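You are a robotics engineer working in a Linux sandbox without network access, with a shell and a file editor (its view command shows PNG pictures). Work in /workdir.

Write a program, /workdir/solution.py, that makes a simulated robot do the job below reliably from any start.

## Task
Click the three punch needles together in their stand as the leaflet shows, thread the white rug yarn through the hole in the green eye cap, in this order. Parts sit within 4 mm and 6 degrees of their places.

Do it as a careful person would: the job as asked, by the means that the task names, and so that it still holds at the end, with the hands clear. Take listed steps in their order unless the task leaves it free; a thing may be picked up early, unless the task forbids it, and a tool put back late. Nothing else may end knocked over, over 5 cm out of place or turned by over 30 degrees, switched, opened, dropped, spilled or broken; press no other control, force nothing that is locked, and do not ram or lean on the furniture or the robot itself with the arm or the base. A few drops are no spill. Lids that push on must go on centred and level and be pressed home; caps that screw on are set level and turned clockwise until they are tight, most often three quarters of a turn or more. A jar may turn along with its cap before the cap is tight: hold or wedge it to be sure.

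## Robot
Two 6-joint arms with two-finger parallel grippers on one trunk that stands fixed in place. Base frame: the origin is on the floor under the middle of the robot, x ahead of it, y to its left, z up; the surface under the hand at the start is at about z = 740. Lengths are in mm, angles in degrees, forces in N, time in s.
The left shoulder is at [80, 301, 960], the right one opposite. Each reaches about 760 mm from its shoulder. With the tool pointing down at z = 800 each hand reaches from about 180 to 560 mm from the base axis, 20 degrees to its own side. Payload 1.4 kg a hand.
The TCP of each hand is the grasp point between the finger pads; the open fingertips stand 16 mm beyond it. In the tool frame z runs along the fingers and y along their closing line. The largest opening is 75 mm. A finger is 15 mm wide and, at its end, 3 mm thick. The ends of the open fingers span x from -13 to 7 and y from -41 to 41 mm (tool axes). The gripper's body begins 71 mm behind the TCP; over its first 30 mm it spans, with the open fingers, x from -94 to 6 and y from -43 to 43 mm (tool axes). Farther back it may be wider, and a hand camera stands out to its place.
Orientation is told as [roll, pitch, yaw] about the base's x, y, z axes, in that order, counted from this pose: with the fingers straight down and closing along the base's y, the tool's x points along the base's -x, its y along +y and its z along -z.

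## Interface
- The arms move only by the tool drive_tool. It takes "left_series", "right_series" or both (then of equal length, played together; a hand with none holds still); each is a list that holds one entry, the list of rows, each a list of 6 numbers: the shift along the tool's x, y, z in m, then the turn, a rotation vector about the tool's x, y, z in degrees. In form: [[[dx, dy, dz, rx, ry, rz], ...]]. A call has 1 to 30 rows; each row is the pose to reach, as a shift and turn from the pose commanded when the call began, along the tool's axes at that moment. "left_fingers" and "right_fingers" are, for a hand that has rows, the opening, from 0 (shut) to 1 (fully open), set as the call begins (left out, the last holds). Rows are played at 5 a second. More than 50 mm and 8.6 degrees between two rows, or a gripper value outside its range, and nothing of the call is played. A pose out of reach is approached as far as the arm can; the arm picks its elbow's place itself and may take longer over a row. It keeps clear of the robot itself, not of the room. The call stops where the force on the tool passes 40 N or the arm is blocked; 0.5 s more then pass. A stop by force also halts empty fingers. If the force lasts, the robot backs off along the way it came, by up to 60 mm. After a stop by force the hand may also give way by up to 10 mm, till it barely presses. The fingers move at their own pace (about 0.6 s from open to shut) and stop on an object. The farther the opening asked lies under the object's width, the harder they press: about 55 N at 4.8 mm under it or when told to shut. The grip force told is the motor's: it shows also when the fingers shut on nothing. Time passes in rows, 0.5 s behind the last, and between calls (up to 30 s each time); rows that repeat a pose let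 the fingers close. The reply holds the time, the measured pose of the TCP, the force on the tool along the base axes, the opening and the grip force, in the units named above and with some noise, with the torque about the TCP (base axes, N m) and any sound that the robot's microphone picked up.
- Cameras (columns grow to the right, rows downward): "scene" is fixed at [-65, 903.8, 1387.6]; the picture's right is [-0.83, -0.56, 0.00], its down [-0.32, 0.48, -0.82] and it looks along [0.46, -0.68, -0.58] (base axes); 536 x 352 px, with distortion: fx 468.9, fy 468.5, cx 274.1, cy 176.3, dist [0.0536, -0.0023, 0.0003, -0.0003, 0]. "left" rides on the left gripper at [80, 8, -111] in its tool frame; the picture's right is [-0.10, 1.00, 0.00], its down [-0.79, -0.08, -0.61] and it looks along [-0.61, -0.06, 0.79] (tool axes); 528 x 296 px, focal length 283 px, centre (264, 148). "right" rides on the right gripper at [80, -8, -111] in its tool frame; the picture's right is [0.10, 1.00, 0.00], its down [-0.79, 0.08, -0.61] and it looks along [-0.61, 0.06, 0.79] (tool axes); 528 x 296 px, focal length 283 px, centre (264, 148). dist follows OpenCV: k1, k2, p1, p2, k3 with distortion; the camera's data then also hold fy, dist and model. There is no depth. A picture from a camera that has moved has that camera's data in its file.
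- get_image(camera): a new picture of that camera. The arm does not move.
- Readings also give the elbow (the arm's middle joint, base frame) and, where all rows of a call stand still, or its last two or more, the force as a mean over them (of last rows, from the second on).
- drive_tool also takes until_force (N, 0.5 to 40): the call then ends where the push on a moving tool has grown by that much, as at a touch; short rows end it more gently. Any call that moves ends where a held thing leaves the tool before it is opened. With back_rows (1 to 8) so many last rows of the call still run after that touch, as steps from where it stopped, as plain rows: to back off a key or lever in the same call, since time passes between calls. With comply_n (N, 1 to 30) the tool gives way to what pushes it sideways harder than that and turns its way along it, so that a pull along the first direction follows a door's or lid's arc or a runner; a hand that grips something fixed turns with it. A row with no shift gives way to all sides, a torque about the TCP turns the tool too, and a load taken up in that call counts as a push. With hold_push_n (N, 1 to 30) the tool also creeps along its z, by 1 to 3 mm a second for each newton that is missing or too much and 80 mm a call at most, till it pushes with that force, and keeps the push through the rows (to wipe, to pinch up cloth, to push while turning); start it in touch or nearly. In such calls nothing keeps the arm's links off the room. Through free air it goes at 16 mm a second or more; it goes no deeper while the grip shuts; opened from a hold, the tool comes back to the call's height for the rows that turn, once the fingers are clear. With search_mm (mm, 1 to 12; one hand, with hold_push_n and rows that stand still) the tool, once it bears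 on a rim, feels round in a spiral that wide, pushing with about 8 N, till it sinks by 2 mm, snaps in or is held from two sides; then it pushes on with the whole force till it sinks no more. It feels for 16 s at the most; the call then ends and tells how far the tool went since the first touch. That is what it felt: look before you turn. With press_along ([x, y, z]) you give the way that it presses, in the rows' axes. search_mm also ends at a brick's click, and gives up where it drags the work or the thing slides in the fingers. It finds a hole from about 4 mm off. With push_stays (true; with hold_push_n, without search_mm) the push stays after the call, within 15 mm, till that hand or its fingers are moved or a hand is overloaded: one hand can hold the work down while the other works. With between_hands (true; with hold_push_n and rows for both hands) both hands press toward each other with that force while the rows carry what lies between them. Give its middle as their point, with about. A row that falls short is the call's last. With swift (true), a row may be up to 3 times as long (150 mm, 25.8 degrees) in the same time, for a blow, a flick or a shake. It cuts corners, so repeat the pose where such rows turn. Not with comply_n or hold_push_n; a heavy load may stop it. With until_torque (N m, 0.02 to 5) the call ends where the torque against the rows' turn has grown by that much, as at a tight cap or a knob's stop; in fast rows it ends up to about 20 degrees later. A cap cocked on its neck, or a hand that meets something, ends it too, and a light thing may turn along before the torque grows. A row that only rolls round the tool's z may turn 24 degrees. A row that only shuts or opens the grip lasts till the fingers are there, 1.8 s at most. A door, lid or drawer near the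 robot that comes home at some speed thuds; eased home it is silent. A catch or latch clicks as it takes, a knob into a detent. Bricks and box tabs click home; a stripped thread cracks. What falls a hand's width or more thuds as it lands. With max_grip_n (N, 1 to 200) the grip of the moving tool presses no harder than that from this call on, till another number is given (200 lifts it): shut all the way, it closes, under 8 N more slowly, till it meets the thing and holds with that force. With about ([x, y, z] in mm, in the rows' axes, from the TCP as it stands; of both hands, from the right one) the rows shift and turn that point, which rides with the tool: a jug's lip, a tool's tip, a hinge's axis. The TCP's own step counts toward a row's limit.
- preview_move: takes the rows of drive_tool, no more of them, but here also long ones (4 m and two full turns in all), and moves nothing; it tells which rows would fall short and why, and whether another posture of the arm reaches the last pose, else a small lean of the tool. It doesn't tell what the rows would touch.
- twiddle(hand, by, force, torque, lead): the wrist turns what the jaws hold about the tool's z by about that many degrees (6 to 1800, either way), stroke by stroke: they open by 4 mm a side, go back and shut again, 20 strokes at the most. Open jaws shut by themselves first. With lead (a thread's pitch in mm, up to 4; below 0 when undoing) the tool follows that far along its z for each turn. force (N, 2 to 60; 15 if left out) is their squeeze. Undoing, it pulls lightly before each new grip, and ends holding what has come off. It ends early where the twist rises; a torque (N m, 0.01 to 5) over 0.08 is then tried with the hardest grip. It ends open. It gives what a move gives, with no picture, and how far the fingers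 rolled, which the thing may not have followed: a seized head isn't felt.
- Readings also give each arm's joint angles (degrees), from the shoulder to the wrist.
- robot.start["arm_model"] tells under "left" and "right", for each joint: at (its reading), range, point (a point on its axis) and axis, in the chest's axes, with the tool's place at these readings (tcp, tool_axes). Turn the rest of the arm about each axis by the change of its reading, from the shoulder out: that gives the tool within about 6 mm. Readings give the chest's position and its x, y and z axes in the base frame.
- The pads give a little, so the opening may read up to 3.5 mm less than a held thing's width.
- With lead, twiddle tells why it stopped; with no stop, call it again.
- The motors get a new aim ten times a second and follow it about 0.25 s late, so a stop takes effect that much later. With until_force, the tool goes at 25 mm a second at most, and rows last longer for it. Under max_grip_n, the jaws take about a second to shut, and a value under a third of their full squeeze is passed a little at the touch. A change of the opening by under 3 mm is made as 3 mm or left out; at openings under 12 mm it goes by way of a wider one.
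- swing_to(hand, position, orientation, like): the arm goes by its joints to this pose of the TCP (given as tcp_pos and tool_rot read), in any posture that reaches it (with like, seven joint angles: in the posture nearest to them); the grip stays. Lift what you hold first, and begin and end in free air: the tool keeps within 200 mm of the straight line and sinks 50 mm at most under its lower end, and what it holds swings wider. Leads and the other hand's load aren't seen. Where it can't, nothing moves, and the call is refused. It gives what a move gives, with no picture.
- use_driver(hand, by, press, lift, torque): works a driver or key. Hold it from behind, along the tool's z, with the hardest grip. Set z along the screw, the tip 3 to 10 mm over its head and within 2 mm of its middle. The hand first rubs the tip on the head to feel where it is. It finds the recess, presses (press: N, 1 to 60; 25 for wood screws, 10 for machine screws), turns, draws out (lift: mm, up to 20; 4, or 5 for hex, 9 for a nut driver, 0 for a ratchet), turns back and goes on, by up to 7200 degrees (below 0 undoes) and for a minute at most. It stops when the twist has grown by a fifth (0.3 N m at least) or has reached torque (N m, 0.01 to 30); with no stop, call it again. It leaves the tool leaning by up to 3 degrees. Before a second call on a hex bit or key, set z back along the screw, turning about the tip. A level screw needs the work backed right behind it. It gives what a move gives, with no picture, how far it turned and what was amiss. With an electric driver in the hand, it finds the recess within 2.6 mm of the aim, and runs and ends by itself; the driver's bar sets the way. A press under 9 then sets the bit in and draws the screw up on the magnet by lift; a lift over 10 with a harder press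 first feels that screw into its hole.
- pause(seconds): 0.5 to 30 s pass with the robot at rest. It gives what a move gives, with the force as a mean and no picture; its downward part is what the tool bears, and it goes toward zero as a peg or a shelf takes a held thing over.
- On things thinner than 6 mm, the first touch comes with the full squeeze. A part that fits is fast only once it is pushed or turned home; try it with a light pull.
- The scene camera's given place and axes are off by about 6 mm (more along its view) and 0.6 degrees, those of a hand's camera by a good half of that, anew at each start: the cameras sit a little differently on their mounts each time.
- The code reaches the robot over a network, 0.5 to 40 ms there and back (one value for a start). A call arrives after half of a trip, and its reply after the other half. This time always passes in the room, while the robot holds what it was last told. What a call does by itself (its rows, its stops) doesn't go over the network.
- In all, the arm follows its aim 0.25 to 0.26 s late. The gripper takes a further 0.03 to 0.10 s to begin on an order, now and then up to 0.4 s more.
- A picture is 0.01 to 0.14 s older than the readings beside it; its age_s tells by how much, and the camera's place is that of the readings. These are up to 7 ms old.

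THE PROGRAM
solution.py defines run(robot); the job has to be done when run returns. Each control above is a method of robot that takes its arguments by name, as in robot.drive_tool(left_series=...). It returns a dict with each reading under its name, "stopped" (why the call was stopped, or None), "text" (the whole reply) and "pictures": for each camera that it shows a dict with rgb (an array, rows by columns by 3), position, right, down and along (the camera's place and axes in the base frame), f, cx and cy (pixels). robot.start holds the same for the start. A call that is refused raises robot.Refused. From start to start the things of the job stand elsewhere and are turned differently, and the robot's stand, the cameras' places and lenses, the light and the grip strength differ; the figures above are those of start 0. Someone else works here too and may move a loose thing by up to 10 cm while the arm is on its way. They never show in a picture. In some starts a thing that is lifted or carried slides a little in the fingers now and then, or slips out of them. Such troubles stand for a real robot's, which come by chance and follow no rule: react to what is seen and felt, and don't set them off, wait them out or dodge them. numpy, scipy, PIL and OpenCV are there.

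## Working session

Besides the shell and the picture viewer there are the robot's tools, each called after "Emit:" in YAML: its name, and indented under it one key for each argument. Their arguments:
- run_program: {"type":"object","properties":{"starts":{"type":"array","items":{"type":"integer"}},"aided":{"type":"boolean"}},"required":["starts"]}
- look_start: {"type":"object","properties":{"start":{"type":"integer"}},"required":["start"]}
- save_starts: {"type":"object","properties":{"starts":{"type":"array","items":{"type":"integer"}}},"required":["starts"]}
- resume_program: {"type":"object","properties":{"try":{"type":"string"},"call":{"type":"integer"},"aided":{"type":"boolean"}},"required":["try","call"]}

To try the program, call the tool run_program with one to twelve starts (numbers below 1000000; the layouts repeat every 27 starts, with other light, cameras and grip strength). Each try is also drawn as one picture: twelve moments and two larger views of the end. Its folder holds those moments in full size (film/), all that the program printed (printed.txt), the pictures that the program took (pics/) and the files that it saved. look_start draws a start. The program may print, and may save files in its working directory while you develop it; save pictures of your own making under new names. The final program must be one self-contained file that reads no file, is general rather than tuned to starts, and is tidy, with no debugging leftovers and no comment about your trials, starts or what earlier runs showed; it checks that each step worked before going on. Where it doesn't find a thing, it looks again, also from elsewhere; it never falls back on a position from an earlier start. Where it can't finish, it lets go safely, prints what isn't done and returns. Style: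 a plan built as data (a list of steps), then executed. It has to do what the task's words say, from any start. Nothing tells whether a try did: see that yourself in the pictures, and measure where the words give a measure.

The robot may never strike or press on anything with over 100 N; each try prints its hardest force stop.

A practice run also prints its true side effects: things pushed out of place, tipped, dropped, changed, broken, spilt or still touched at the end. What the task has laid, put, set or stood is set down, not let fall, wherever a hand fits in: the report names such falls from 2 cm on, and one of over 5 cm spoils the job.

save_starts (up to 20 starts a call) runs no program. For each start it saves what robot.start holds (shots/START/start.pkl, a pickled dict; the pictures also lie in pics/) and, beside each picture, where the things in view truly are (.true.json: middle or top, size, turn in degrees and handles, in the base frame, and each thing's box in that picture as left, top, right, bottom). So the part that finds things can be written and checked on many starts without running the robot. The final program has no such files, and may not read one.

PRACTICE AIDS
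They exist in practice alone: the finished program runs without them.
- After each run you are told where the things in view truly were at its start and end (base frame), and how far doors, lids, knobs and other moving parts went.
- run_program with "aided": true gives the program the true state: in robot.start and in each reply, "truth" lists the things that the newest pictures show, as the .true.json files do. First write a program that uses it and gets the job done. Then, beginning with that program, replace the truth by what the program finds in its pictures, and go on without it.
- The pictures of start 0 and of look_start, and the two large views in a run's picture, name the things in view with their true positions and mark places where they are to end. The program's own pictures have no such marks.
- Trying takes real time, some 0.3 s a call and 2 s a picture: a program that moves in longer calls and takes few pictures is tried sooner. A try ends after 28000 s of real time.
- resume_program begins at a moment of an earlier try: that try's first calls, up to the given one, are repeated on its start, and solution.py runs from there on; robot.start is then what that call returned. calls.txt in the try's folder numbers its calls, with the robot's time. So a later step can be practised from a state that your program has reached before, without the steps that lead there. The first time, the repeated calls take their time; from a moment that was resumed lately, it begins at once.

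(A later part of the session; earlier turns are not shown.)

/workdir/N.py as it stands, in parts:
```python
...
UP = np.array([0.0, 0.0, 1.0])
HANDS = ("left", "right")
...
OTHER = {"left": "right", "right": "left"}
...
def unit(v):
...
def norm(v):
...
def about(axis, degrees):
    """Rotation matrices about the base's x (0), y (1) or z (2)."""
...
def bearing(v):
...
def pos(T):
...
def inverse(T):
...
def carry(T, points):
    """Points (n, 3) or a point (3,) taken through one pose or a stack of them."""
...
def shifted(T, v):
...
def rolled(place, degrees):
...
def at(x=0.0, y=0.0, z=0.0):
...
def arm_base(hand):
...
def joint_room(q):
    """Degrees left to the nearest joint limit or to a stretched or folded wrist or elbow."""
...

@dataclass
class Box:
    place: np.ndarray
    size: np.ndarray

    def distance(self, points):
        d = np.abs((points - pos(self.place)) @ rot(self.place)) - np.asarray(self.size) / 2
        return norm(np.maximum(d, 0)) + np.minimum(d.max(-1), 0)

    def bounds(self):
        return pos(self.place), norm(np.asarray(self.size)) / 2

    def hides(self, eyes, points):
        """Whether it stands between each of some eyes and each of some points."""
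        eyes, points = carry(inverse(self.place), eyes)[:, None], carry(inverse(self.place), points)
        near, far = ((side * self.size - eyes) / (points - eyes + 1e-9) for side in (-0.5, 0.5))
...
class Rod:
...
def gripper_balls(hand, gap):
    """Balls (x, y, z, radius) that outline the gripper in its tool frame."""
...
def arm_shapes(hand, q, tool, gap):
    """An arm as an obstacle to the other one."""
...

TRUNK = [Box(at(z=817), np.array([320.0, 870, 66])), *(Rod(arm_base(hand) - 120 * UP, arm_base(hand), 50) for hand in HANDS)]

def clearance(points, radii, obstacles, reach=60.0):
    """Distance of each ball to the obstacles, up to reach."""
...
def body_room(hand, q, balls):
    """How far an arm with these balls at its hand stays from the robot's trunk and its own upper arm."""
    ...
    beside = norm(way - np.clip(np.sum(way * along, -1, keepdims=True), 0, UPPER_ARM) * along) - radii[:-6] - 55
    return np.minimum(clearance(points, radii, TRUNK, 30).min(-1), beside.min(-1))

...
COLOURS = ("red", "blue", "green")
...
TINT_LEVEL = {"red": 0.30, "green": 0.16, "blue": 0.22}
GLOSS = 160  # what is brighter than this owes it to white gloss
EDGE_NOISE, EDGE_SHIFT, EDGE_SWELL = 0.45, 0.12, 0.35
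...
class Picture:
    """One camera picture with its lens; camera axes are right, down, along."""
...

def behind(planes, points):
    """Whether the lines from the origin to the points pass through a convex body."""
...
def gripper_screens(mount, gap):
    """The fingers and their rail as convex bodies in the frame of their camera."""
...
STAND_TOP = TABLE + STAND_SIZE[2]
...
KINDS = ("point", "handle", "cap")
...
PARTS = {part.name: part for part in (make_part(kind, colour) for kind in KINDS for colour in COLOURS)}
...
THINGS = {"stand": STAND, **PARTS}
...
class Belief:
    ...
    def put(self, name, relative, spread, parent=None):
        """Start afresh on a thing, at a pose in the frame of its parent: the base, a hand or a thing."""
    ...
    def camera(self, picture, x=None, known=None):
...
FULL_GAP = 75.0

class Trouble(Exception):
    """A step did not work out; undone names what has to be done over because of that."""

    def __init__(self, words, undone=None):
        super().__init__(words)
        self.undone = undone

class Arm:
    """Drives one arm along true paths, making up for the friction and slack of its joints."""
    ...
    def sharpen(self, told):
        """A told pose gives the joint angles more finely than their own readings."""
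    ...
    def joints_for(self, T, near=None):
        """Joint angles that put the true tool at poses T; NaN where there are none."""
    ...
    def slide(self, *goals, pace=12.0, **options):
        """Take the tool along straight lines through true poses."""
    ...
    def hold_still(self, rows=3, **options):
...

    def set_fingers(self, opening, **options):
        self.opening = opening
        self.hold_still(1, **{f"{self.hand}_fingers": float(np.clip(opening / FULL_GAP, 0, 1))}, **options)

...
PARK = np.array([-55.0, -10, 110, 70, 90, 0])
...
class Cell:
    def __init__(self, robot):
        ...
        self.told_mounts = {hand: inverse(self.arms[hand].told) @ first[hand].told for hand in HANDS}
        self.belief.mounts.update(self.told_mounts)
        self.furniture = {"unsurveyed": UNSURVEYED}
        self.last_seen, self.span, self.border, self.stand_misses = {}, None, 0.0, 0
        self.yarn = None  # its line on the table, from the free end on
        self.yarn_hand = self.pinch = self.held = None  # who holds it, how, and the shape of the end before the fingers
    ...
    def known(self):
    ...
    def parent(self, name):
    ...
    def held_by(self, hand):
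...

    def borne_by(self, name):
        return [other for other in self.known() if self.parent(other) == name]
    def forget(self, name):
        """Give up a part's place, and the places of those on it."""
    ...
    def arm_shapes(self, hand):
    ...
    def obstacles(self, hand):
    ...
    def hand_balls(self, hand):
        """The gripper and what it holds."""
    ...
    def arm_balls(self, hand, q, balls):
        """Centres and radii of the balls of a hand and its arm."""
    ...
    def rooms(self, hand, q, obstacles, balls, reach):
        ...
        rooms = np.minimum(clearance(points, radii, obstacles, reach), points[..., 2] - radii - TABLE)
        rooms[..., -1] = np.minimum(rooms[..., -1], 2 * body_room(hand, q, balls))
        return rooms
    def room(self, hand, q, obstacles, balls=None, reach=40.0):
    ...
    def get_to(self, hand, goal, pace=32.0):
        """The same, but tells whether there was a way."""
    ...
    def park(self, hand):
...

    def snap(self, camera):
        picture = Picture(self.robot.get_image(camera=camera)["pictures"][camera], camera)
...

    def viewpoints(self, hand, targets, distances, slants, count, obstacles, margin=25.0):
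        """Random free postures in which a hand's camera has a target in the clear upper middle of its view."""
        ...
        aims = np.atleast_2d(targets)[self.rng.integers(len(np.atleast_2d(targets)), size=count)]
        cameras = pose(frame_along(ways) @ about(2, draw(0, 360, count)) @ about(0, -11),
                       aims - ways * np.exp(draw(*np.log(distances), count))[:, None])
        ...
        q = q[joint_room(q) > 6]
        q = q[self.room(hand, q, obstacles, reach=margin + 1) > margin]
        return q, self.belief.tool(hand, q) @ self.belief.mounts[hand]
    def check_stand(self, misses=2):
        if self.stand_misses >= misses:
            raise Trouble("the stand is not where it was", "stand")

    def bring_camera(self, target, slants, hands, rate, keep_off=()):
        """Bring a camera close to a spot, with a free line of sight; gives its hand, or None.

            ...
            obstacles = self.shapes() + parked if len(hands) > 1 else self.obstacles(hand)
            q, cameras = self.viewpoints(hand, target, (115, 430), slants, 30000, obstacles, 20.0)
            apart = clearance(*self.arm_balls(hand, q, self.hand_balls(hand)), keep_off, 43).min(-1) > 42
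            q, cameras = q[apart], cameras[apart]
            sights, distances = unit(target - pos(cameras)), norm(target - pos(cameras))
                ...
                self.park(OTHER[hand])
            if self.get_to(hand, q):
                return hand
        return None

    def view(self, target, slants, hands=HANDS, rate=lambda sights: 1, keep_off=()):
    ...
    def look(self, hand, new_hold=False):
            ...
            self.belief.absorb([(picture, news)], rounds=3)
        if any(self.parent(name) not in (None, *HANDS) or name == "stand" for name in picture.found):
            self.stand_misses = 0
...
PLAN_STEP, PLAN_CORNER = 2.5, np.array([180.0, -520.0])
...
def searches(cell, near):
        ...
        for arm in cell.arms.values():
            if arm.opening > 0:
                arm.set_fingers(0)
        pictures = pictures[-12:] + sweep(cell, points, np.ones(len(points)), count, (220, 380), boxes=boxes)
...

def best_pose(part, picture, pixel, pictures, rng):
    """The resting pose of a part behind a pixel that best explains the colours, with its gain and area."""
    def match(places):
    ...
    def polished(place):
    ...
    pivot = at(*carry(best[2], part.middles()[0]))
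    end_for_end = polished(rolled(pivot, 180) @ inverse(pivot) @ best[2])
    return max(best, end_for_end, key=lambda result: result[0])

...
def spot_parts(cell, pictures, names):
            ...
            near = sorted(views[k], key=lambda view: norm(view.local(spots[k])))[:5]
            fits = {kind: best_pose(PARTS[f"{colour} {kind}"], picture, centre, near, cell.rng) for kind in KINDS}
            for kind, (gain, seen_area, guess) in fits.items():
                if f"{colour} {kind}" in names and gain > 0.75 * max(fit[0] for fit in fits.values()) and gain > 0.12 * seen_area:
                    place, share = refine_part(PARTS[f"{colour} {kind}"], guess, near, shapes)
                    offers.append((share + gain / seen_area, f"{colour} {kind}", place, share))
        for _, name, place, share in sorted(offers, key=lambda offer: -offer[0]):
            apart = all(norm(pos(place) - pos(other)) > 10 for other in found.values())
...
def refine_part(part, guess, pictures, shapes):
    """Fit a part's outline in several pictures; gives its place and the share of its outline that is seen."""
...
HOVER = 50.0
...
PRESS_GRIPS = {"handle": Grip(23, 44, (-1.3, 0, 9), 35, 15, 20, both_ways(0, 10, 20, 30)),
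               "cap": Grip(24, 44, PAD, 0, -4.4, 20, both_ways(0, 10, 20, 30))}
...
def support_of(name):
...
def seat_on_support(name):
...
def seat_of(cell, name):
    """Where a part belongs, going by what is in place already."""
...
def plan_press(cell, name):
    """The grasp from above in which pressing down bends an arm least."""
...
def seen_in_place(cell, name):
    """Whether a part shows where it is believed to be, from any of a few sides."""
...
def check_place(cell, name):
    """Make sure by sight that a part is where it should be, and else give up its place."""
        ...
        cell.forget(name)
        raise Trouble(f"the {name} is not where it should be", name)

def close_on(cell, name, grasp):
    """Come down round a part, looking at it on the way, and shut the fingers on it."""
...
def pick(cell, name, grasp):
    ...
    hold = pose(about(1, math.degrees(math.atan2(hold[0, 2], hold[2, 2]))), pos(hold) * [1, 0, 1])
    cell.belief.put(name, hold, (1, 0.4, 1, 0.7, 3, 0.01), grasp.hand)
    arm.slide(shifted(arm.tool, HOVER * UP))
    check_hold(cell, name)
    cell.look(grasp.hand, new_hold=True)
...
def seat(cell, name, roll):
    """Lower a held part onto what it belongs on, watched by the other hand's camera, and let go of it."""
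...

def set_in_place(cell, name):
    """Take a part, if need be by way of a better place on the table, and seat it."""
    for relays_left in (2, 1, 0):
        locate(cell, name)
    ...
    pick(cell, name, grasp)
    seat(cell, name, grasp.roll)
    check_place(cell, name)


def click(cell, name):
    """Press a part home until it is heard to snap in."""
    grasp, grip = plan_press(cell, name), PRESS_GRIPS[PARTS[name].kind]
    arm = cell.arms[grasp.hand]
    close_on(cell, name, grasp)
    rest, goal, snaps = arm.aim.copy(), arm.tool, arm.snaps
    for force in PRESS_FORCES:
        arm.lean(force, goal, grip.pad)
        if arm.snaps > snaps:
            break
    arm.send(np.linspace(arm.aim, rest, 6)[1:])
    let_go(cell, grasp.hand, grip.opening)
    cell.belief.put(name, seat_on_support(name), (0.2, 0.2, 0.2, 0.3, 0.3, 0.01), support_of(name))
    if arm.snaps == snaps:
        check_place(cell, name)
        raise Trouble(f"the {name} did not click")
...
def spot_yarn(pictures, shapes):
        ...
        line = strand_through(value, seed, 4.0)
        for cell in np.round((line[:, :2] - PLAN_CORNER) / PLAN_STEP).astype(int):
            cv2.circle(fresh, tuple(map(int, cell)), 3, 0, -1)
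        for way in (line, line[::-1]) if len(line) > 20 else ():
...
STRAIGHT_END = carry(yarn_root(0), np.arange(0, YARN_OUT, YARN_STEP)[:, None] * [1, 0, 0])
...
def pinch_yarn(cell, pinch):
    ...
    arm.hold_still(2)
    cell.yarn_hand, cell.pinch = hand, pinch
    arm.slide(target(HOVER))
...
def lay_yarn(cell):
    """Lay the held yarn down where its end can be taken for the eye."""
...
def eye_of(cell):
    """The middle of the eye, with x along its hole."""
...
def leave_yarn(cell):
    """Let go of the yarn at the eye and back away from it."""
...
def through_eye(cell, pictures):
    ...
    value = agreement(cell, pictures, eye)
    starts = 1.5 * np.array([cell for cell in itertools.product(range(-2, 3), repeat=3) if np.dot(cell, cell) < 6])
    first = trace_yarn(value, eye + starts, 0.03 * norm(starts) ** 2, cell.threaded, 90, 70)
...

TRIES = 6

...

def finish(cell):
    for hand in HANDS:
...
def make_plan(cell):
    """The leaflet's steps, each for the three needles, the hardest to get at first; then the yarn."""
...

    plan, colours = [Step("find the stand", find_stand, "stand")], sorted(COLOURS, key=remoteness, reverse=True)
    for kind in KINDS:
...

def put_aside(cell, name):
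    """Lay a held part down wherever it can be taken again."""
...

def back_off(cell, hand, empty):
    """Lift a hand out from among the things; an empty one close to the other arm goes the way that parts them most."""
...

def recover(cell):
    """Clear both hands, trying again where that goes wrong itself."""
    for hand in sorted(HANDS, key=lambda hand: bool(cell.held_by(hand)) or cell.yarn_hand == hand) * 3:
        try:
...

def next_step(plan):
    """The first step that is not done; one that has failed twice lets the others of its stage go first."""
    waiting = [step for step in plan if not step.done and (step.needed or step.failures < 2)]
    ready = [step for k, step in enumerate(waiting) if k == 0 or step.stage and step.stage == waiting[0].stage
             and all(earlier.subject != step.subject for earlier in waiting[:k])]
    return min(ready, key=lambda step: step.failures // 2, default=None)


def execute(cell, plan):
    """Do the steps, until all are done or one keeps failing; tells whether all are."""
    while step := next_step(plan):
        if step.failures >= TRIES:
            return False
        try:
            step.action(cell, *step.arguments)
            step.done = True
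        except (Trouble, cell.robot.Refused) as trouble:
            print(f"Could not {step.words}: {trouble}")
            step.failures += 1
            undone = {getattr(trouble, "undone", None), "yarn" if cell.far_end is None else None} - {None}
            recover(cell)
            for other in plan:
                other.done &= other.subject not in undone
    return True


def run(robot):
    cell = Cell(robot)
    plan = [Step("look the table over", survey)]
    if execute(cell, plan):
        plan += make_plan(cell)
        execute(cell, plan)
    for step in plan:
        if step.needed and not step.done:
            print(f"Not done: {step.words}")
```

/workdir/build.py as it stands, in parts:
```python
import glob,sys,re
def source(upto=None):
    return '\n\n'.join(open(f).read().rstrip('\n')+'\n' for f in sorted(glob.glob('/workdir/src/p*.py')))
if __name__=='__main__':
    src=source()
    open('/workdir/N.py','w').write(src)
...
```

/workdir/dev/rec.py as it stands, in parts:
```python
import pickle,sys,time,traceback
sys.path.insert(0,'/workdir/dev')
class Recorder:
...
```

```bash
cd /workdir && cat > /tmp/e3.py <<'EOF'
import sys;sys.path.insert(0,'/workdir/dev')
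from ed import *
# white balance
sub('p3','GLOSS = 160','WOOD = np.array([1.19, 1, 0.74])\nGLOSS = 160')
sub('p3','def behind(planes, points):','''def white_balance(rgb):
    """The gains that give the table in a picture its usual colour."""
    hues = rgb / (rgb[..., 1:2] + 1e-3)
    wood = (rgb[..., 1] > 70) & (rgb[..., 0] < 250) & (np.abs(hues / WOOD - 1) < 0.2).all(-1)
    return WOOD / np.median(hues[wood], 0) if wood.mean() > 0.05 else np.ones(3)


def behind(planes, points):''')
sub('p7','''        self.belief.mounts.update(self.told_mounts)
''','''        self.belief.mounts.update(self.told_mounts)
        self.gains = {hand: white_balance(first[hand].rgb) for hand in HANDS}
''')
between('p7','    def snap(self, camera):','    def viewpoints','''    def snap(self, hand):
        picture = Picture(self.robot.get_image(camera=hand)["pictures"][hand], hand)
        self.arms[hand].sharpen(picture.told @ inverse(self.told_mounts[hand]))
        picture.rgb *= self.gains[hand]
        picture.gap, picture.postures = self.arms[hand].gap, self.postures
        self.situate(picture)
        return picture

    def situate(self, picture):
        picture.place = self.belief.camera(picture)
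        picture.screens = gripper_screens(self.belief.mounts[picture.camera], picture.gap)

''')
# open fingers for close views
sub('p7','def viewpoints(self, hand, targets, distances, slants, count, obstacles, margin=25.0):','def viewpoints(self, hand, targets, distances, slants, count, obstacles, balls=None, margin=25.0):')
sub('p7','about(0, -11),','about(0, -14),')
sub('p7','q = q[self.room(hand, q, obstacles, reach=margin + 1) > margin]','q = q[self.room(hand, q, obstacles, balls, margin + 1) > margin]')
sub('p7','''            q, cameras = self.viewpoints(hand, target, (115, 430), slants, 30000, obstacles, 20.0)
            apart = clearance(*self.arm_balls(hand, q, self.hand_balls(hand)), keep_off, 43).min(-1) > 42
''','''            balls = np.vstack([gripper_balls(hand, gap) for gap in (0, FULL_GAP)])
            q, cameras = self.viewpoints(hand, target, (130, 430), slants, 30000, obstacles, balls, 20.0)
            apart = clearance(*self.arm_balls(hand, q, balls), keep_off, 43).min(-1) > 42
''')
sub('p7','''            if self.get_to(hand, q):
                return hand
''','''            if self.get_to(hand, q):
                self.arms[hand].set_fingers(FULL_GAP)
                return hand
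''')
sub('p7','"""Bring a camera close to a spot, with a free line of sight; gives its hand, or None.','"""Bring the camera of an empty hand close to a spot, with a free line of sight; gives that hand, or None.')
sub('p6','''        self.opening = opening
        self.hold_still(1, **{f"{self.hand}_fingers": float(np.clip(opening / FULL_GAP, 0, 1))}, **options)''','''        if opening != self.opening or abs(self.gap - opening) > 3:
            self.opening = opening
            self.hold_still(1, **{f"{self.hand}_fingers": float(np.clip(opening / FULL_GAP, 0, 1))})''')
sub('p6','def set_fingers(self, opening, **options):','def set_fingers(self, opening):')
sub('p8_s','''            if arm.opening > 0:
                arm.set_fingers(0)''','''            arm.set_fingers(0)''')
# both ends
sub('p8_s','def best_pose(','def likely_poses(')
sub('p8_s','"""The resting pose of a part behind a pixel that best explains the colours, with its gain and area."""','"""Gain, area and place of the resting pose behind a pixel that best explains the colours, and of its reverse."""')
sub('p8_s','''    end_for_end = polished(rolled(pivot, 180) @ inverse(pivot) @ best[2])
    return max(best, end_for_end, key=lambda result: result[0])''','''    return [best] if best[2][2, 2] > 0.9 else [best, polished(rolled(pivot, 180) @ inverse(pivot) @ best[2])]''')
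sub('p8_s','''            fits = {kind: best_pose(PARTS[f"{colour} {kind}"], picture, centre, near, cell.rng) for kind in KINDS}
            for kind, (gain, seen_area, guess) in fits.items():
                if f"{colour} {kind}" in names and gain > 0.75 * max(fit[0] for fit in fits.values()) and gain > 0.12 * seen_area:
                    place, share = refine_part(PARTS[f"{colour} {kind}"], guess, near, shapes)
                    offers.append((share + gain / seen_area, f"{colour} {kind}", place, share))
''','''            fits = [(*fit, part) for part in PARTS.values() if part.colour == colour
                    for fit in likely_poses(part, picture, centre, near, cell.rng)]
            for gain, seen_area, guess, part in fits:
                if part.name in names and gain > max(0.75 * max(fit[0] for fit in fits), 0.12 * seen_area):
                    place, share = refine_part(part, guess, near, shapes)
                    offers.append((share + gain / seen_area, part.name, place, share))
''')
# body model
sub('p2','''TRUNK = [Box(at(z=817), np.array([320.0, 870, 66])), *(Rod(arm_base(hand) - 120 * UP, arm_base(hand), 50) for hand in HANDS)]''','''TRUNK = [Box(at(z=817), np.array([320.0, 870, 66])), Rod(np.array([-45.0, 0, 850]), np.array([-45.0, 0, 1600]), 35),
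         *(Rod(arm_base(hand) - 120 * UP, arm_base(hand), 50) for hand in HANDS)]''')
sub('p2','clearance(points, radii, TRUNK, 30)','clearance(points, radii, TRUNK, 45)')
sub('p7','2 * body_room(hand, q, balls))','2 * body_room(hand, q, balls) - 20)')
EOF
python3 /tmp/e3.py; grep -n "def viewpoints\|cell.viewpoints\|set_fingers(.*,.*=" src/*.py | cut -c1-170; cat dev/t_body.py | head -30
```

```text
src/p7_cell.py:181:    def viewpoints(self, hand, targets, distances, slants, count, obstacles, balls=None, margin=25.0):
src/p8_survey.py:19:    options = [cell.viewpoints(hand, points, distances, (0, 45), 8000, cell.shapes()) for hand in hands]
from load import *
import re,collections
o=pickle.load(open('/workdir/runs/014_start0/body.pkl','rb'))
print(collections.Counter(re.sub(r'[-\d.]+ ?','',t.split(': ',2)[-1].split(';')[0])[:60] for h,p,t in o))
good,bad=[],[]
for h,p,t in o:
    m=re.search(r'\(row (\d+): ([^;]*); short by ([\d.]+) mm and ([\d.]+)',t)
    if not m: good+=[(h,q) for q in p[12:]];continue
    k=int(m[1])-1
    if 'body' in m[2]: bad.append((h,p[k],p[k-1],float(m[3]),float(m[4])));good+=[(h,q) for q in p[12:k]]
    elif 'joint' in m[2]: print(h,m[2][:8],p[k-1].round(),p[k].round(),m[3],m[4])
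    else: print(h,m[2][:30],p[k-1].round(),p[k].round(),m[3],m[4])
def pts(h,q):
    b=gripper_balls(h,40);l,r=link_balls(h,q);return np.vstack([carry(forward(h,q),b[:,:3]),l[:-2]]),np.concatenate([b[:,3],r[:-2]]),np.vstack([b,np.c_[l[:-2]*0,r[:-2]]])
pickle.dump((good,bad),open('/tmp/body.pkl','wb'))
for h,q,q0,a,b in bad[::3]:
    P,r,B=pts(h,q);c=clearance(P,r,TRUNK,200);P0,_,_=pts(h,q0);print(h[0],q.round(),c.min().round(),clearance(P0,r,TRUNK,200).min().round(),P[c.argmin()].round(),B[c.argmin()].round(),a,b)
```

```bash
cd /workdir && cat > /tmp/e4.py <<'EOF'
import sys;sys.path.insert(0,'/workdir/dev')
from ed import *
between('pd','TRIES = 6','def finish','''
@dataclass
class Step:
    words: str
    action: callable
    subject: str = None  # when this is undone, so is the step
    arguments: tuple = ()
    stage: str = ""  # within a stage, the steps on one subject need not wait for those on another
    vital: bool = True  # the later steps cannot do without it
    tries: int = 6
    failures: int = 0
    done: bool = False


''')
between('pd','    plan, colours = [Step(','def put_aside','''    def squaring(name, subject, stage=""):
        return Step(f"turn the eye of the {name} across the stand", square_eye, subject, (name,), stage, vital=False, tries=2)

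    plan, colours = [Step("find the stand", find_stand, "stand")], sorted(COLOURS, key=remoteness, reverse=True)
    for kind in KINDS:
        if kind == "handle":
            loose = [(f"{colours[k]} handle", colours[:k]) for k in (1, 2)] + [(f"{colour} cap", colours) for colour in colours]
            plan += [Step(f"lay the {name} handy", make_handy, None, (name, before), vital=False, tries=2) for name, before in loose]
        for name in (f"{colour} {kind}" for colour in colours):
            plan.append(Step(f"put the {name} in its place", set_in_place, name, (name,), kind))
            if kind != "point":
                plan.append(Step(f"click the {name} home", click, name, (name,), kind, vital=False, tries=4))
            if kind == "cap":
                plan.append(squaring(name, name, kind))
    return plan + [Step("take the end of the yarn", take_yarn, "yarn"),
                   Step("push the yarn into the green eye", feed_yarn, "yarn"),
                   Step("draw the yarn through the green eye", draw_yarn, "yarn"),
                   *(squaring(f"{colour} cap", "yarn") for colour in COLOURS),
                   Step("see that the yarn stays in the green eye", check_yarn, "yarn"),
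                   Step("take the hands away", finish)]


''')
between('pd','def back_off','def recover','''def back_off(cell, hand):
    """Lift a hand out from among the things; an empty one close to the other arm goes the way that parts them most."""
    arm, other = cell.arms[hand], cell.arm_shapes(OTHER[hand])
    ways = np.array([HOVER * UP, HOVER / 3 * UP])
    if cell.is_empty(hand) and clearance(*cell.arm_balls(hand, arm.q, cell.hand_balls(hand)), other).min() < 40:
        ways = unit(cell.rng.normal(size=(150, 3)) + 0.5 * UP) * HOVER
        q = arm.joints_for(shifted(arm.tool, np.array([0.15, 0.5, 1])[:, None, None] * ways))
        ways = ways[np.argsort(-np.nan_to_num(cell.room(hand, q, cell.obstacles(hand), reach=60).sum(0), nan=-999))]
    elif pos(arm.tool)[2] > STAND_TOP + 150:
        return
    for way in ways[joint_room(arm.joints_for(shifted(arm.tool, ways))) > 0][:1]:
        arm.slide(shifted(arm.tool, way), pace=8)


def clear_hand(cell, hand):
    """Leave a hand empty and out of the way, with what it held laid down."""
    arm = cell.arms[hand]
    if cell.is_empty(hand):
        if np.abs(arm.q - PARK).max() < 3:
            return
        if arm.opening == 0 and arm.gap > 2:
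            arm.set_fingers(arm.gap + 16)
    elif cell.yarn_hand == hand:
        if cell.threaded is not None:
            return leave_yarn(cell)
        if norm(carry(arm.tool, cell.held) - pos(eye_of(cell))).min() < 10:
            arm.slide(arm.tool @ at(*(cell.held[0] - cell.held[-1])), pace=5)
    back_off(cell, hand)
    for name in cell.held_by(hand):
        put_aside(cell, name)
    if cell.yarn_hand == hand:
        lay_yarn(cell)
    cell.park(hand)


''')
sub('pd','key=lambda hand: bool(cell.held_by(hand)) or cell.yarn_hand == hand) * 3','key=cell.is_empty, reverse=True) * 3')
between('pd','def next_step',None,'''def next_step(plan):
    """The first step that is not done; one that has failed twice lets the others of its stage go first."""
    waiting = [step for step in plan if not step.done and (step.vital or step.failures < step.tries)]
    ready = [step for k, step in enumerate(waiting) if k == 0 or step.stage and step.stage == waiting[0].stage
             and all(earlier.subject != step.subject for earlier in waiting[:k])]
    return min(ready, key=lambda step: step.failures // 2, default=None)


def execute(cell, plan):
    """Do the steps, until none is left or a vital one keeps failing; tells whether none is left."""
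    while step := next_step(plan):
        if step.failures >= step.tries:
            return False
        try:
            if step.failures and step.action is set_in_place:
                check_support(cell, step.subject)
            step.action(cell, *step.arguments)
            step.done = True
        except (Trouble, cell.robot.Refused) as trouble:
            print(f"Could not {step.words}: {trouble}")
            step.failures += 1
            recover(cell)
            undone = ["yarn", *(name for name in PARTS if not cell.is_seated(name))] + ["stand"] * (cell.stand_misses > 0)
            for other in plan:
                other.done &= other.subject not in undone
    return True


def run(robot):
    cell = Cell(robot)
    plan = [Step("look the table over", survey)]
    if execute(cell, plan):
        plan += make_plan(cell)
        execute(cell, plan)
    for step in plan:
        if not step.done:
            print(f"Not done: {step.words}")
''')
between('p6','class Trouble','class Arm','''class Trouble(Exception):
    """A step did not work out."""


''')
sub('p7','raise Trouble("the stand is not where it was", "stand")','raise Trouble("the stand is not where it was")')
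sub('pa','raise Trouble(f"the {name} is not where it should be", name)','raise Trouble(f"the {name} is not where it should be")')
sub('p7','''    def borne_by(self, name):''','''    def is_empty(self, hand):
        return not self.held_by(hand) and self.yarn_hand != hand

    def is_seated(self, name):
        return name in self.known() and self.parent(name) in THINGS

    def borne_by(self, name):''')
sub('p7','''        self.yarn = None  # its line''','''        self.clicked = set()
        self.yarn = None  # its line''')
sub('p7','''if any(self.parent(name) not in (None, *HANDS) or name == "stand" for name in picture.found):''','''if any(self.is_seated(name) or name == "stand" for name in picture.found):''')
sub('pa','''    cell.belief.put(name, hold, (1, 0.4, 1, 0.7, 3, 0.01), grasp.hand)
''','''    cell.belief.put(name, hold, (1, 0.4, 1, 0.7, 3, 0.01), grasp.hand)
    cell.clicked.discard(name)
''')
sub('pa','''def set_in_place(cell, name):
    """Take a part, if need be by way of a better place on the table, and seat it."""
''','''def found_on_seat(cell, name):
    """Whether a part sits where it belongs; one that was lost from sight near there is looked for again."""
    seat_spot = pos(seat_of(cell, name))
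    if name not in cell.known() and norm(cell.last_seen.get(name, np.zeros(3)) - seat_spot) < 60:
        cell.belief.put(name, seat_on_support(name), (1.5, 1.5, 3, 3, 3, 0.01), support_of(name))
        if not seen_in_place(cell, name):
            cell.forget(name)
    return cell.is_seated(name)


def check_support(cell, name):
    """Make sure that what a part belongs on is still in its place."""
    if support_of(name) in PARTS and not found_on_seat(cell, name):
        check_place(cell, support_of(name))


def take_to_seat(cell, name):
    """Take a part, if need be by way of a better place on the table, and seat it."""
''')
sub('pa','''    seat(cell, name, grasp.roll)
    check_place(cell, name)
''','''    seat(cell, name, grasp.roll)


def set_in_place(cell, name):
    if not found_on_seat(cell, name):
        take_to_seat(cell, name)
    check_place(cell, name)
''')
sub('pa','''    grasp, grip = plan_press(cell, name), PRESS_GRIPS[PARTS[name].kind]
    arm = cell.arms[grasp.hand]
    close_on(cell, name, grasp)
    rest, goal''','''    if name in cell.clicked:
        return
    grasp, grip = plan_press(cell, name), PRESS_GRIPS[PARTS[name].kind]
    arm = cell.arms[grasp.hand]
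    close_on(cell, name, grasp)
    rest, goal''')
sub('pa','''        if arm.snaps > snaps:
            break
''','''        if arm.snaps > snaps:
            cell.clicked.add(name)
            break
''')
sub('pa','    if arm.snaps == snaps:\n','    if arm.snaps > snaps:\n        cell.clicked.add(name)\n    else:\n') if False else None
sub('pa','    if arm.snaps == snaps:\n','    if name not in cell.clicked:\n')
sub('pc','cell.yarn_hand, cell.pinch = hand, pinch','cell.yarn_hand, cell.pinch, cell.held = hand, pinch, STRAIGHT_END')
sub('pc','np.array([cell for cell in itertools.product(range(-2, 3), repeat=3) if np.dot(cell, cell) < 6])','np.array([node for node in itertools.product(range(-2, 3), repeat=3) if np.dot(node, node) < 6])')
sub('pb','''        for cell in np.round((line[:, :2] - PLAN_CORNER) / PLAN_STEP).astype(int):
            cv2.circle(fresh, tuple(map(int, cell)), 3, 0, -1)''','''        for node in np.round((line[:, :2] - PLAN_CORNER) / PLAN_STEP).astype(int):
            cv2.circle(fresh, tuple(map(int, node)), 3, 0, -1)''')
EOF
python3 /tmp/e4.py; python3 build.py;  export OMP_NUM_THREADS=1 OPENBLAS_NUM_THREADS=1; cd dev; python3 - <<'EOF'
from ck import *
for h in HANDS: print(body_room(h,PARK,gripper_balls(h,75)))
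r=[]
for s in range(27):
    st=TR.start(s)
    r.append([int(body_room(h,np.delete(st[f'{h}_joint angles'],2),gripper_balls(h,75))) for h in HANDS]+[white_balance(st['pictures']['left']['rgb'].astype(np.float32)).round(2).tolist()[::2]])
print(r)
EOF
```

```text
42.01507858744263
42.01507858744263
[[45, 45, [0.99, 0.97]], [45, 45, [0.98, 1.03]], [45, 45, [1.08, 0.94]], [45, 45, [1.04, 1.0]], [45, 45, [0.95, 1.07]], [45, 45, [0.96, 1.02]], [45, 45, [0.98, 1.07]], [45, 45, [0.94, 1.12]], [45, 45, [1.0, 0.94]], [45, 45, [0.94, 1.01]], [45, 45, [1.0, 0.94]], [45, 45, [0.98, 1.0]], [45, 45, [0.97, 1.08]], [45, 45, [1.04, 1.0]], [45, 45, [1.02, 1.02]], [45, 45, [0.96, 1.01]], [45, 45, [1.0, 1.02]], [45, 45, [0.95, 1.06]], [45, 45, [1.0, 1.02]], [45, 45, [1.0, 1.0]], [45, 45, [0.97, 1.0]], [45, 45, [0.99, 1.0]], [45, 45, [1.0, 0.97]], [45, 45, [0.89, 1.11]], [45, 45, [1.0, 0.99]], [45, 45, [0.98, 1.04]], [26, 45, [0.98, 1.03]]]
```

```bash
cd /workdir && cat dev/t_why.py; for s in 10 14; do grep -v "^ *fingers\|checkpoint" runs/035_start$s/log.txt | grep -B14 -m1 "no hand can get" | cut -c1-140; done; sed -n 100,160p runs/035_start1/log.txt | grep -v "checkpoint" | cut -c1-140
```

```text
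from ck import *
def cell_of(d):
    c=pickle.load(open(f'/workdir/runs/{d}/cell.pkl','rb'))
    for a in c.arms.values(): a.motor=PARK.copy()
    return c
def why(c,n,top=4):
    kind,place=PARTS[n].kind,c.place(n);rows=[]
    print(n,pos(place).round(),'axis',round(bearing(place[:3,2])),round(angle_between(place[:3,2],UP)))
    obs={k:[c.shape(k)] for k in c.known() if k!=n}|c.furniture
    for hand,grip in itertools.product(HANDS,[GRIPS[kind]]+SPARE_GRIPS[kind]):
        for pitch in grip.pitches:
            tools=as_gripped(place,grip,ROLLS)@inverse(hold_for(grip,pitch));lev=np.clip(1-np.abs(tools[:,2,1])/.866,0,1)
            q=c.arms[hand].joints_for(from_above(tools));jr=joint_room(q).min(0)
            balls=gripper_balls(hand,grip.opening);wanted=np.concatenate([np.clip(2.4-0.08*balls[:,2],1.2,10),np.full(12,20)])
            for k in np.flatnonzero((lev>0)&(jr>-1)):
                P,R=c.arm_balls(hand,q[:,k],balls);worst=(9,'',0,0)
                for name,sh in obs.items():
                    cl=clearance(P,R,sh,40);s=cl/(wanted+5)+.1;j=np.unravel_index(s.argmin(),s.shape)
                    worst=min(worst,(s.min(),name,j[1]-len(balls),cl.min()))
                t=(1.4*c.rooms(hand,q[:,k],[],balls,21)/wanted-.4).min(0);tb=t.argmin();t=t.min()
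                rows.append((min(jr[k]/16-.1,worst[0],t,1)*(lev[k] if min(jr[k]/16-.1,worst[0],t)>0 else 1),hand,grip.width,grip.depth,grip.skew,pitch,ROLLS[k],jr[k],q[0,k].round(),(round(t,2).item(),balls[tb,:3].round().tolist() if tb<len(balls) else tb-len(balls)),worst,grip.liking))
    for r in sorted(rows,key=lambda r:-r[0])[:top]: print('   %.2f %s w%s d%s k%s p%s r%.0f jr%.0f'%r[:8],r[8],'tab',r[9],'obs %.2f %s b%d %.0fmm'%r[10],'like %.2f'%r[11])
if __name__=='__main__':
    c=cell_of(sys.argv[1])
    for n in sys.argv[2:]: why(c,n)
    look 59 r found 3 missed [] 
    look 60 r found 2 missed [] 
    look 61 l found 2 missed [] 
    look 62 l found 2 missed [] 
    look 63 l found 3 missed [] 
    look 64 l found 3 missed [] 
    look 65 l found 0 missed [] 
    look 66 l found 0 missed [] 
    look 67 l found 2 missed [] 
    >note_parts blue point [call 206]
    >confirm_part blue point [call 206]
      look 68 l found 3 missed [] blue point: 64/72 moved 0.6 err [-0.6 -0.7  0.1] tilt 90/90 yaw 105 z 748
      look 69 l found 3 missed [] blue point: 47/63 moved 0.1 err [-0.6 -0.6  0.1] tilt 90/90 yaw 105 z 748
      >note_parts blue point [call 210]
  TROUBLE no hand can get at the blue point
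  look 17 r found 0 missed [] 
  look 18 r found 0 missed [] 
  look 19 l found 0 missed [] 
  look 20 l found 0 missed [] 
  look 21 l found 0 missed [] 
  look 22 l found 0 missed [] 
known 10 missing set() furniture ['leaflet', 'skein', 'point block', 'handle rest', 'beyond'] [0.85 0.86 0.54 0.33] yarn (array([ 581., -230
>find_stand [call 62]
>set_in_place green point [call 62]
  >locate green point [call 62]
    >confirm_part green point [call 62]
      look 23 l found 1 missed [] green point: 68/70 moved 0.1 err [ 4.9 -3.2  0.1] tilt 90/90 yaw 136 z 748
      look 24 l found 1 missed [] green point: 67/76 moved 0.2 err [ 5.1 -3.   0.1] tilt 90/90 yaw 136 z 748
      >note_parts green point [call 67]
  TROUBLE no hand can get at the green point
    look 60 r found 4 missed [] green point: 16/19 moved 0.2 err [0.3 0.1 0.6] tilt 1/4 yaw 23 z 819
    look 61 l found 3 missed [] green point: 22/25 moved 0.8 err [ 0.5 -0.6  1. ] tilt 1/4 yaw 23 z 819
    fingers l 34 -> 33.6 f [0.4 0.9 0.7]
  >check_place green point [call 192]
    look 62 l found 4 missed [] green point: 35/38 moved 0.5 err [ 0.3 -1.   0.1] tilt 1/0 yaw 23 z 781
>set_in_place blue point [call 194]
  >locate blue point [call 194]
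    fingers l 0 -> 0.0 f [-4.1  1.6  0.2]
    fingers r 0 -> 0.0 f [ 1.9 -1.5  1.3]
    look 63 l found 0 missed [] 
    look 64 l found 1 missed [] 
    look 65 l found 1 missed [] 
    look 66 l found 2 missed [] 
    look 67 l found 3 missed [] 
    look 68 l found 0 missed [] 
    look 69 r found 0 missed [] 
    >note_parts blue point [call 215]
    >confirm_part blue point [call 215]
      look 70 l found 2 missed [] blue point: 55/60 moved 0.6 err [ 2.8 -1.   0. ] tilt 90/90 yaw 6 z 748
      look 71 l found 2 missed [] blue point: 35/57 moved 0.3 err [ 3.1 -1.1  0. ] tilt 90/90 yaw 6 z 748
      >note_parts blue point [call 221]
   direct left -49 85.0 0.0
  >pick blue point left p-49 r85 s0.05 w3 o29 d4 k-45 [call 221]
    >close_on blue point left p-49 r85 s0.05 w3 o29 d4 k-45 [call 221]
      fingers l 29.192712822467684 -> 29.1 f [-4.7 -0.6 -0. ]
      look 72 l found 0 missed [] blue point: - moved 0.0 err [ 2.9 -1.5  0.1] tilt 90/90 yaw 6 z 748
      look 73 l found 0 missed [] blue point: - moved 0.0 err [ 3.9 -1.5  0.1] tilt 90/90 yaw 7 z 748
      fingers l 0 -> 0.0 f [-2.1 -0.4  1. ]
    look 74 l found 0 missed ['blue point'] blue point: - moved 0.5 err [-12.4  -8.8  46.7] tilt 90/90 yaw -157 z 748
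  >lay_down blue point [call 236]
    look 75 l found 2 missed ['blue point'] blue point: - moved 1.8 err [-131.8 -124.5   50.3] tilt 90/90 yaw -157 z 748
    fingers l 29.192712822467684 -> 29.1 f [ 0.4 -0.1  1.6]
  >locate blue point [call 243]
    >confirm_part blue point [call 243]
      look 76 l found 0 missed ['blue point'] blue point: - moved 0.0 err [-130.7 -124.     0. ] tilt 90/90 yaw -157 z 748
      look 77 l found 1 missed ['blue point'] blue point: - moved 0.0 err [-130.7 -124.     0. ] tilt 90/90 yaw -157 z 748
      >note_parts blue point [call 247]
    fingers l 0 -> 0.0 f [-4.8  1.   0.6]
    look 78 l found 4 missed [] 
    look 79 l found 4 missed [] 
    look 80 l found 3 missed [] 
    look 81 l found 3 missed [] 
    look 82 l found 4 missed [] 
    >note_parts blue point [call 260]
    >confirm_part blue point [call 260]
      look 83 l found 2 missed [] blue point: 66/72 moved 0.4 err [ 3.5 -1.5 -0.1] tilt 91/90 yaw -157 z 748
      look 84 l found 2 missed [] blue point: 41/51 moved 0.7 err [ 3.9 -1.5 -0.7] tilt 90/90 yaw -157 z 748
      >note_parts blue point [call 265]
   direct left -90 115.0 0.0
  >pick blue point left p-90 r115 s0.05 w3 o11 d4 k0 [call 265]
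    >close_on blue point left p-90 r115 s0.05 w3 o11 d4 k0 [call 265]
      fingers l 11.0 -> 10.9 f [-7.5 -3.3 -0.2]
      look 85 l found 1 missed [] blue point: 53/69 moved 0.6 err [ 4.3 -1.8 -0. ] tilt 90/90 yaw -157 z 748
      look 86 l found 1 missed [] blue point: 45/67 moved 0.0 err [ 4.3 -1.7 -0.1] tilt 90/90 yaw -157 z 748
      fingers l 0 -> 0.0 f [2.4 1.4 1.7]
    look 87 l found 0 missed ['blue point'] blue point: - moved 0.0 err [23.3  7.1 53.3] tilt 90/90 yaw 23 z 748
  >lay_down blue point [call 284]
    look 88 l found 2 missed ['blue point'] blue point: - moved 0.6 err [-170.5 -148.7   50.3] tilt 90/90 yaw 23 z 748
    fingers l 11.0 -> 10.9 f [ 1.1 -0.2  1.5]
  >locate blue point [call 291]
```

```bash
cd /workdir && cat > dev/t_why2.py <<'EOF'
from t_why import *
ims=[]
for d,call,k,n in (('035_start10',9999,68,'blue point'),('035_start14',9999,23,'green point'),('035_start1',0,70,'blue point'),('035_start1',0,83,'blue point')):
    for kk,nn,cell,p,T in looks(d):
        if kk==k+1: break
    c=ck(d,9999);c.belief=cell.belief;c.furniture=cell.furniture
    for a in c.arms.values(): a.motor=PARK.copy();a.belief=c.belief;a.bumps=[]
    print(d);why(c,n,5);b=c.furniture['point block'][0];print('   block',pos(b.place).round(),round(bearing(b.place[:3,0])),b.size,'local',carry(inverse(b.place),carry(c.place(n),[[0,0,17],[0,0,0],[0,0,-38]])).round().tolist())
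    p.place=p.after;ims.append(draw_boxes(c,p))
plot.grid(ims,2,'/workdir/v/m.png')
EOF
export OMP_NUM_THREADS=1 OPENBLAS_NUM_THREADS=1; cd dev; timeout 550 python3 t_why2.py 2>&1 | cut -c1-220
```

```text
035_start10
blue point [552. 330. 748.] axis 15 90
   -0.35 left w3 d3 k0 p137 r230 jr44 [-16.  45. 125. -44.  63.  34.] tab (0.1, [6.0, 8.0, 15.0]) obs -0.35 point block b-191 -3mm like 0.20
   -0.37 left w15.5 d3 k45 p90 r270 jr-0 [-8. 75. 36. 70. 89. 55.] tab (1.07, np.int64(0)) obs -0.37 point block b-180 -4mm like 0.12
   -0.37 left w15.5 d4 k45 p90 r270 jr-0 [-8. 75. 36. 70. 89. 55.] tab (1.07, np.int64(0)) obs -0.37 point block b-180 -4mm like 0.16
   -0.37 left w15.5 d6 k45 p90 r270 jr-0 [-8. 75. 36. 70. 89. 55.] tab (1.07, np.int64(0)) obs -0.37 point block b-180 -4mm like 0.24
   -0.38 left w3 d3 k0 p131 r230 jr46 [-17.  45. 119. -32.  59.  30.] tab (0.11, [6.0, 8.0, 15.0]) obs -0.38 point block b-191 -3mm like 0.20
   block [552. 239. 760.] 94 [162.  50.  40.] local [[94.0, -23.0, -12.0], [90.0, -7.0, -12.0], [83.0, 31.0, -12.0]]
035_start14
green point [736. 417. 748.] axis 45 90
   -0.11 left w3 d3 k0 p124 r240 jr1 [-12.  82.  33.  25.  91.  42.] tab (0.83, [6.0, 8.0, 15.0]) obs -0.11 point block b-1 -3mm like 0.20
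   -0.13 left w3 d4 k15 p137 r250 jr1 [ -4.  83.  31.  26. 122.  52.] tab (-0.05, [6.0, 11.0, 15.0]) obs -0.13 point block b-1 -4mm like 0.19
   -0.15 left w3 d3 k15 p137 r250 jr1 [ -4.  83.  32.  26. 122.  52.] tab (1.05, [6.0, 11.0, 15.0]) obs -0.15 point block b-1 -4mm like 0.15
   -0.18 left w3 d4 k0 p124 r240 jr1 [-12.  82.  32.  25.  91.  42.] tab (-0.18, [6.0, 8.0, 15.0]) obs -0.17 point block b-1 -4mm like 0.27
   -0.61 left w3 d3 k0 p124 r230 jr12 [-14.  76.  50.   7.  84.  47.] tab (-0.15, [6.0, 8.0, 15.0]) obs -0.61 point block b-1 -11mm like 0.20
   block [586. 342. 760.] 89 [162.  50.  40.] local [[90.0, -161.0, -12.0], [77.0, -149.0, -12.0], [50.0, -123.0, -12.0]]
035_start1
blue point [641. 485. 748.] axis -84 90
   0.20 left w3 d3 k-30 p-56 r100 jr8 [-18.  70.  48.  27. 110.  47.] tab (1.07, np.int64(0)) obs 0.25 point block b-106 1mm like 0.11
   0.20 left w3 d4 k-30 p-56 r100 jr8 [-18.  70.  48.  27. 110.  47.] tab (1.07, np.int64(0)) obs 0.25 point block b-106 1mm like 0.15
   0.14 left w3 d6 k-45 p-49 r90 jr13 [-16.  68.  55.  17. 113.  29.] tab (1.07, np.int64(0)) obs 0.14 point block b-108 0mm like 0.19
   0.14 left w3 d4 k-45 p-49 r90 jr13 [-16.  67.  55.  17. 113.  29.] tab (1.07, np.int64(0)) obs 0.14 point block b-108 0mm like 0.13
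   0.14 left w3 d3 k-45 p-49 r90 jr13 [-16.  67.  55.  17. 113.  29.] tab (1.07, np.int64(0)) obs 0.14 point block b-108 0mm like 0.09
   block [600. 406. 760.] 85 [162.  50.  40.] local [[66.0, -37.0, -12.0], [82.0, -34.0, -12.0], [120.0, -27.0, -12.0]]
035_start1
blue point [654. 493. 748.] axis -67 91
   0.07 left w3 d4 k-45 p-56 r100 jr3 [-18.  74.  40.  32. 111.  48.] tab (0.6, [6.0, 17.0, 15.0]) obs 0.43 point block b-1 5mm like 0.13
   0.07 left w3 d3 k-45 p-56 r100 jr3 [-18.  74.  40.  32. 111.  48.] tab (1.07, np.int64(0)) obs 0.50 point block b-1 6mm like 0.09
   0.06 left w3 d3 k30 p115 r290 jr6 [-20.  72.  45.  30.  80. -58.] tab (0.1, [6.0, -13.0, 15.0]) obs 0.31 beyond b-1 3mm like 0.11
   0.01 left w3 d3 k0 p-90 r120 jr15 [-25.  67.  58.  20.  90.  89.] tab (0.96, [6.0, 8.0, 15.0]) obs 0.03 beyond b-34 -1mm like 0.20
   0.00 left w3 d3 k0 p-77 r120 jr15 [-20.  65.  60.  21. 106.  93.] tab (0.93, [6.0, 8.0, 15.0]) obs 0.01 point block b-105 -1mm like 0.20
   block [600. 406. 760.] 85 [162.  50.  40.] local [[77.0, -54.0, -12.0], [92.0, -46.0, -12.0], [125.0, -29.0, -12.0]]
```

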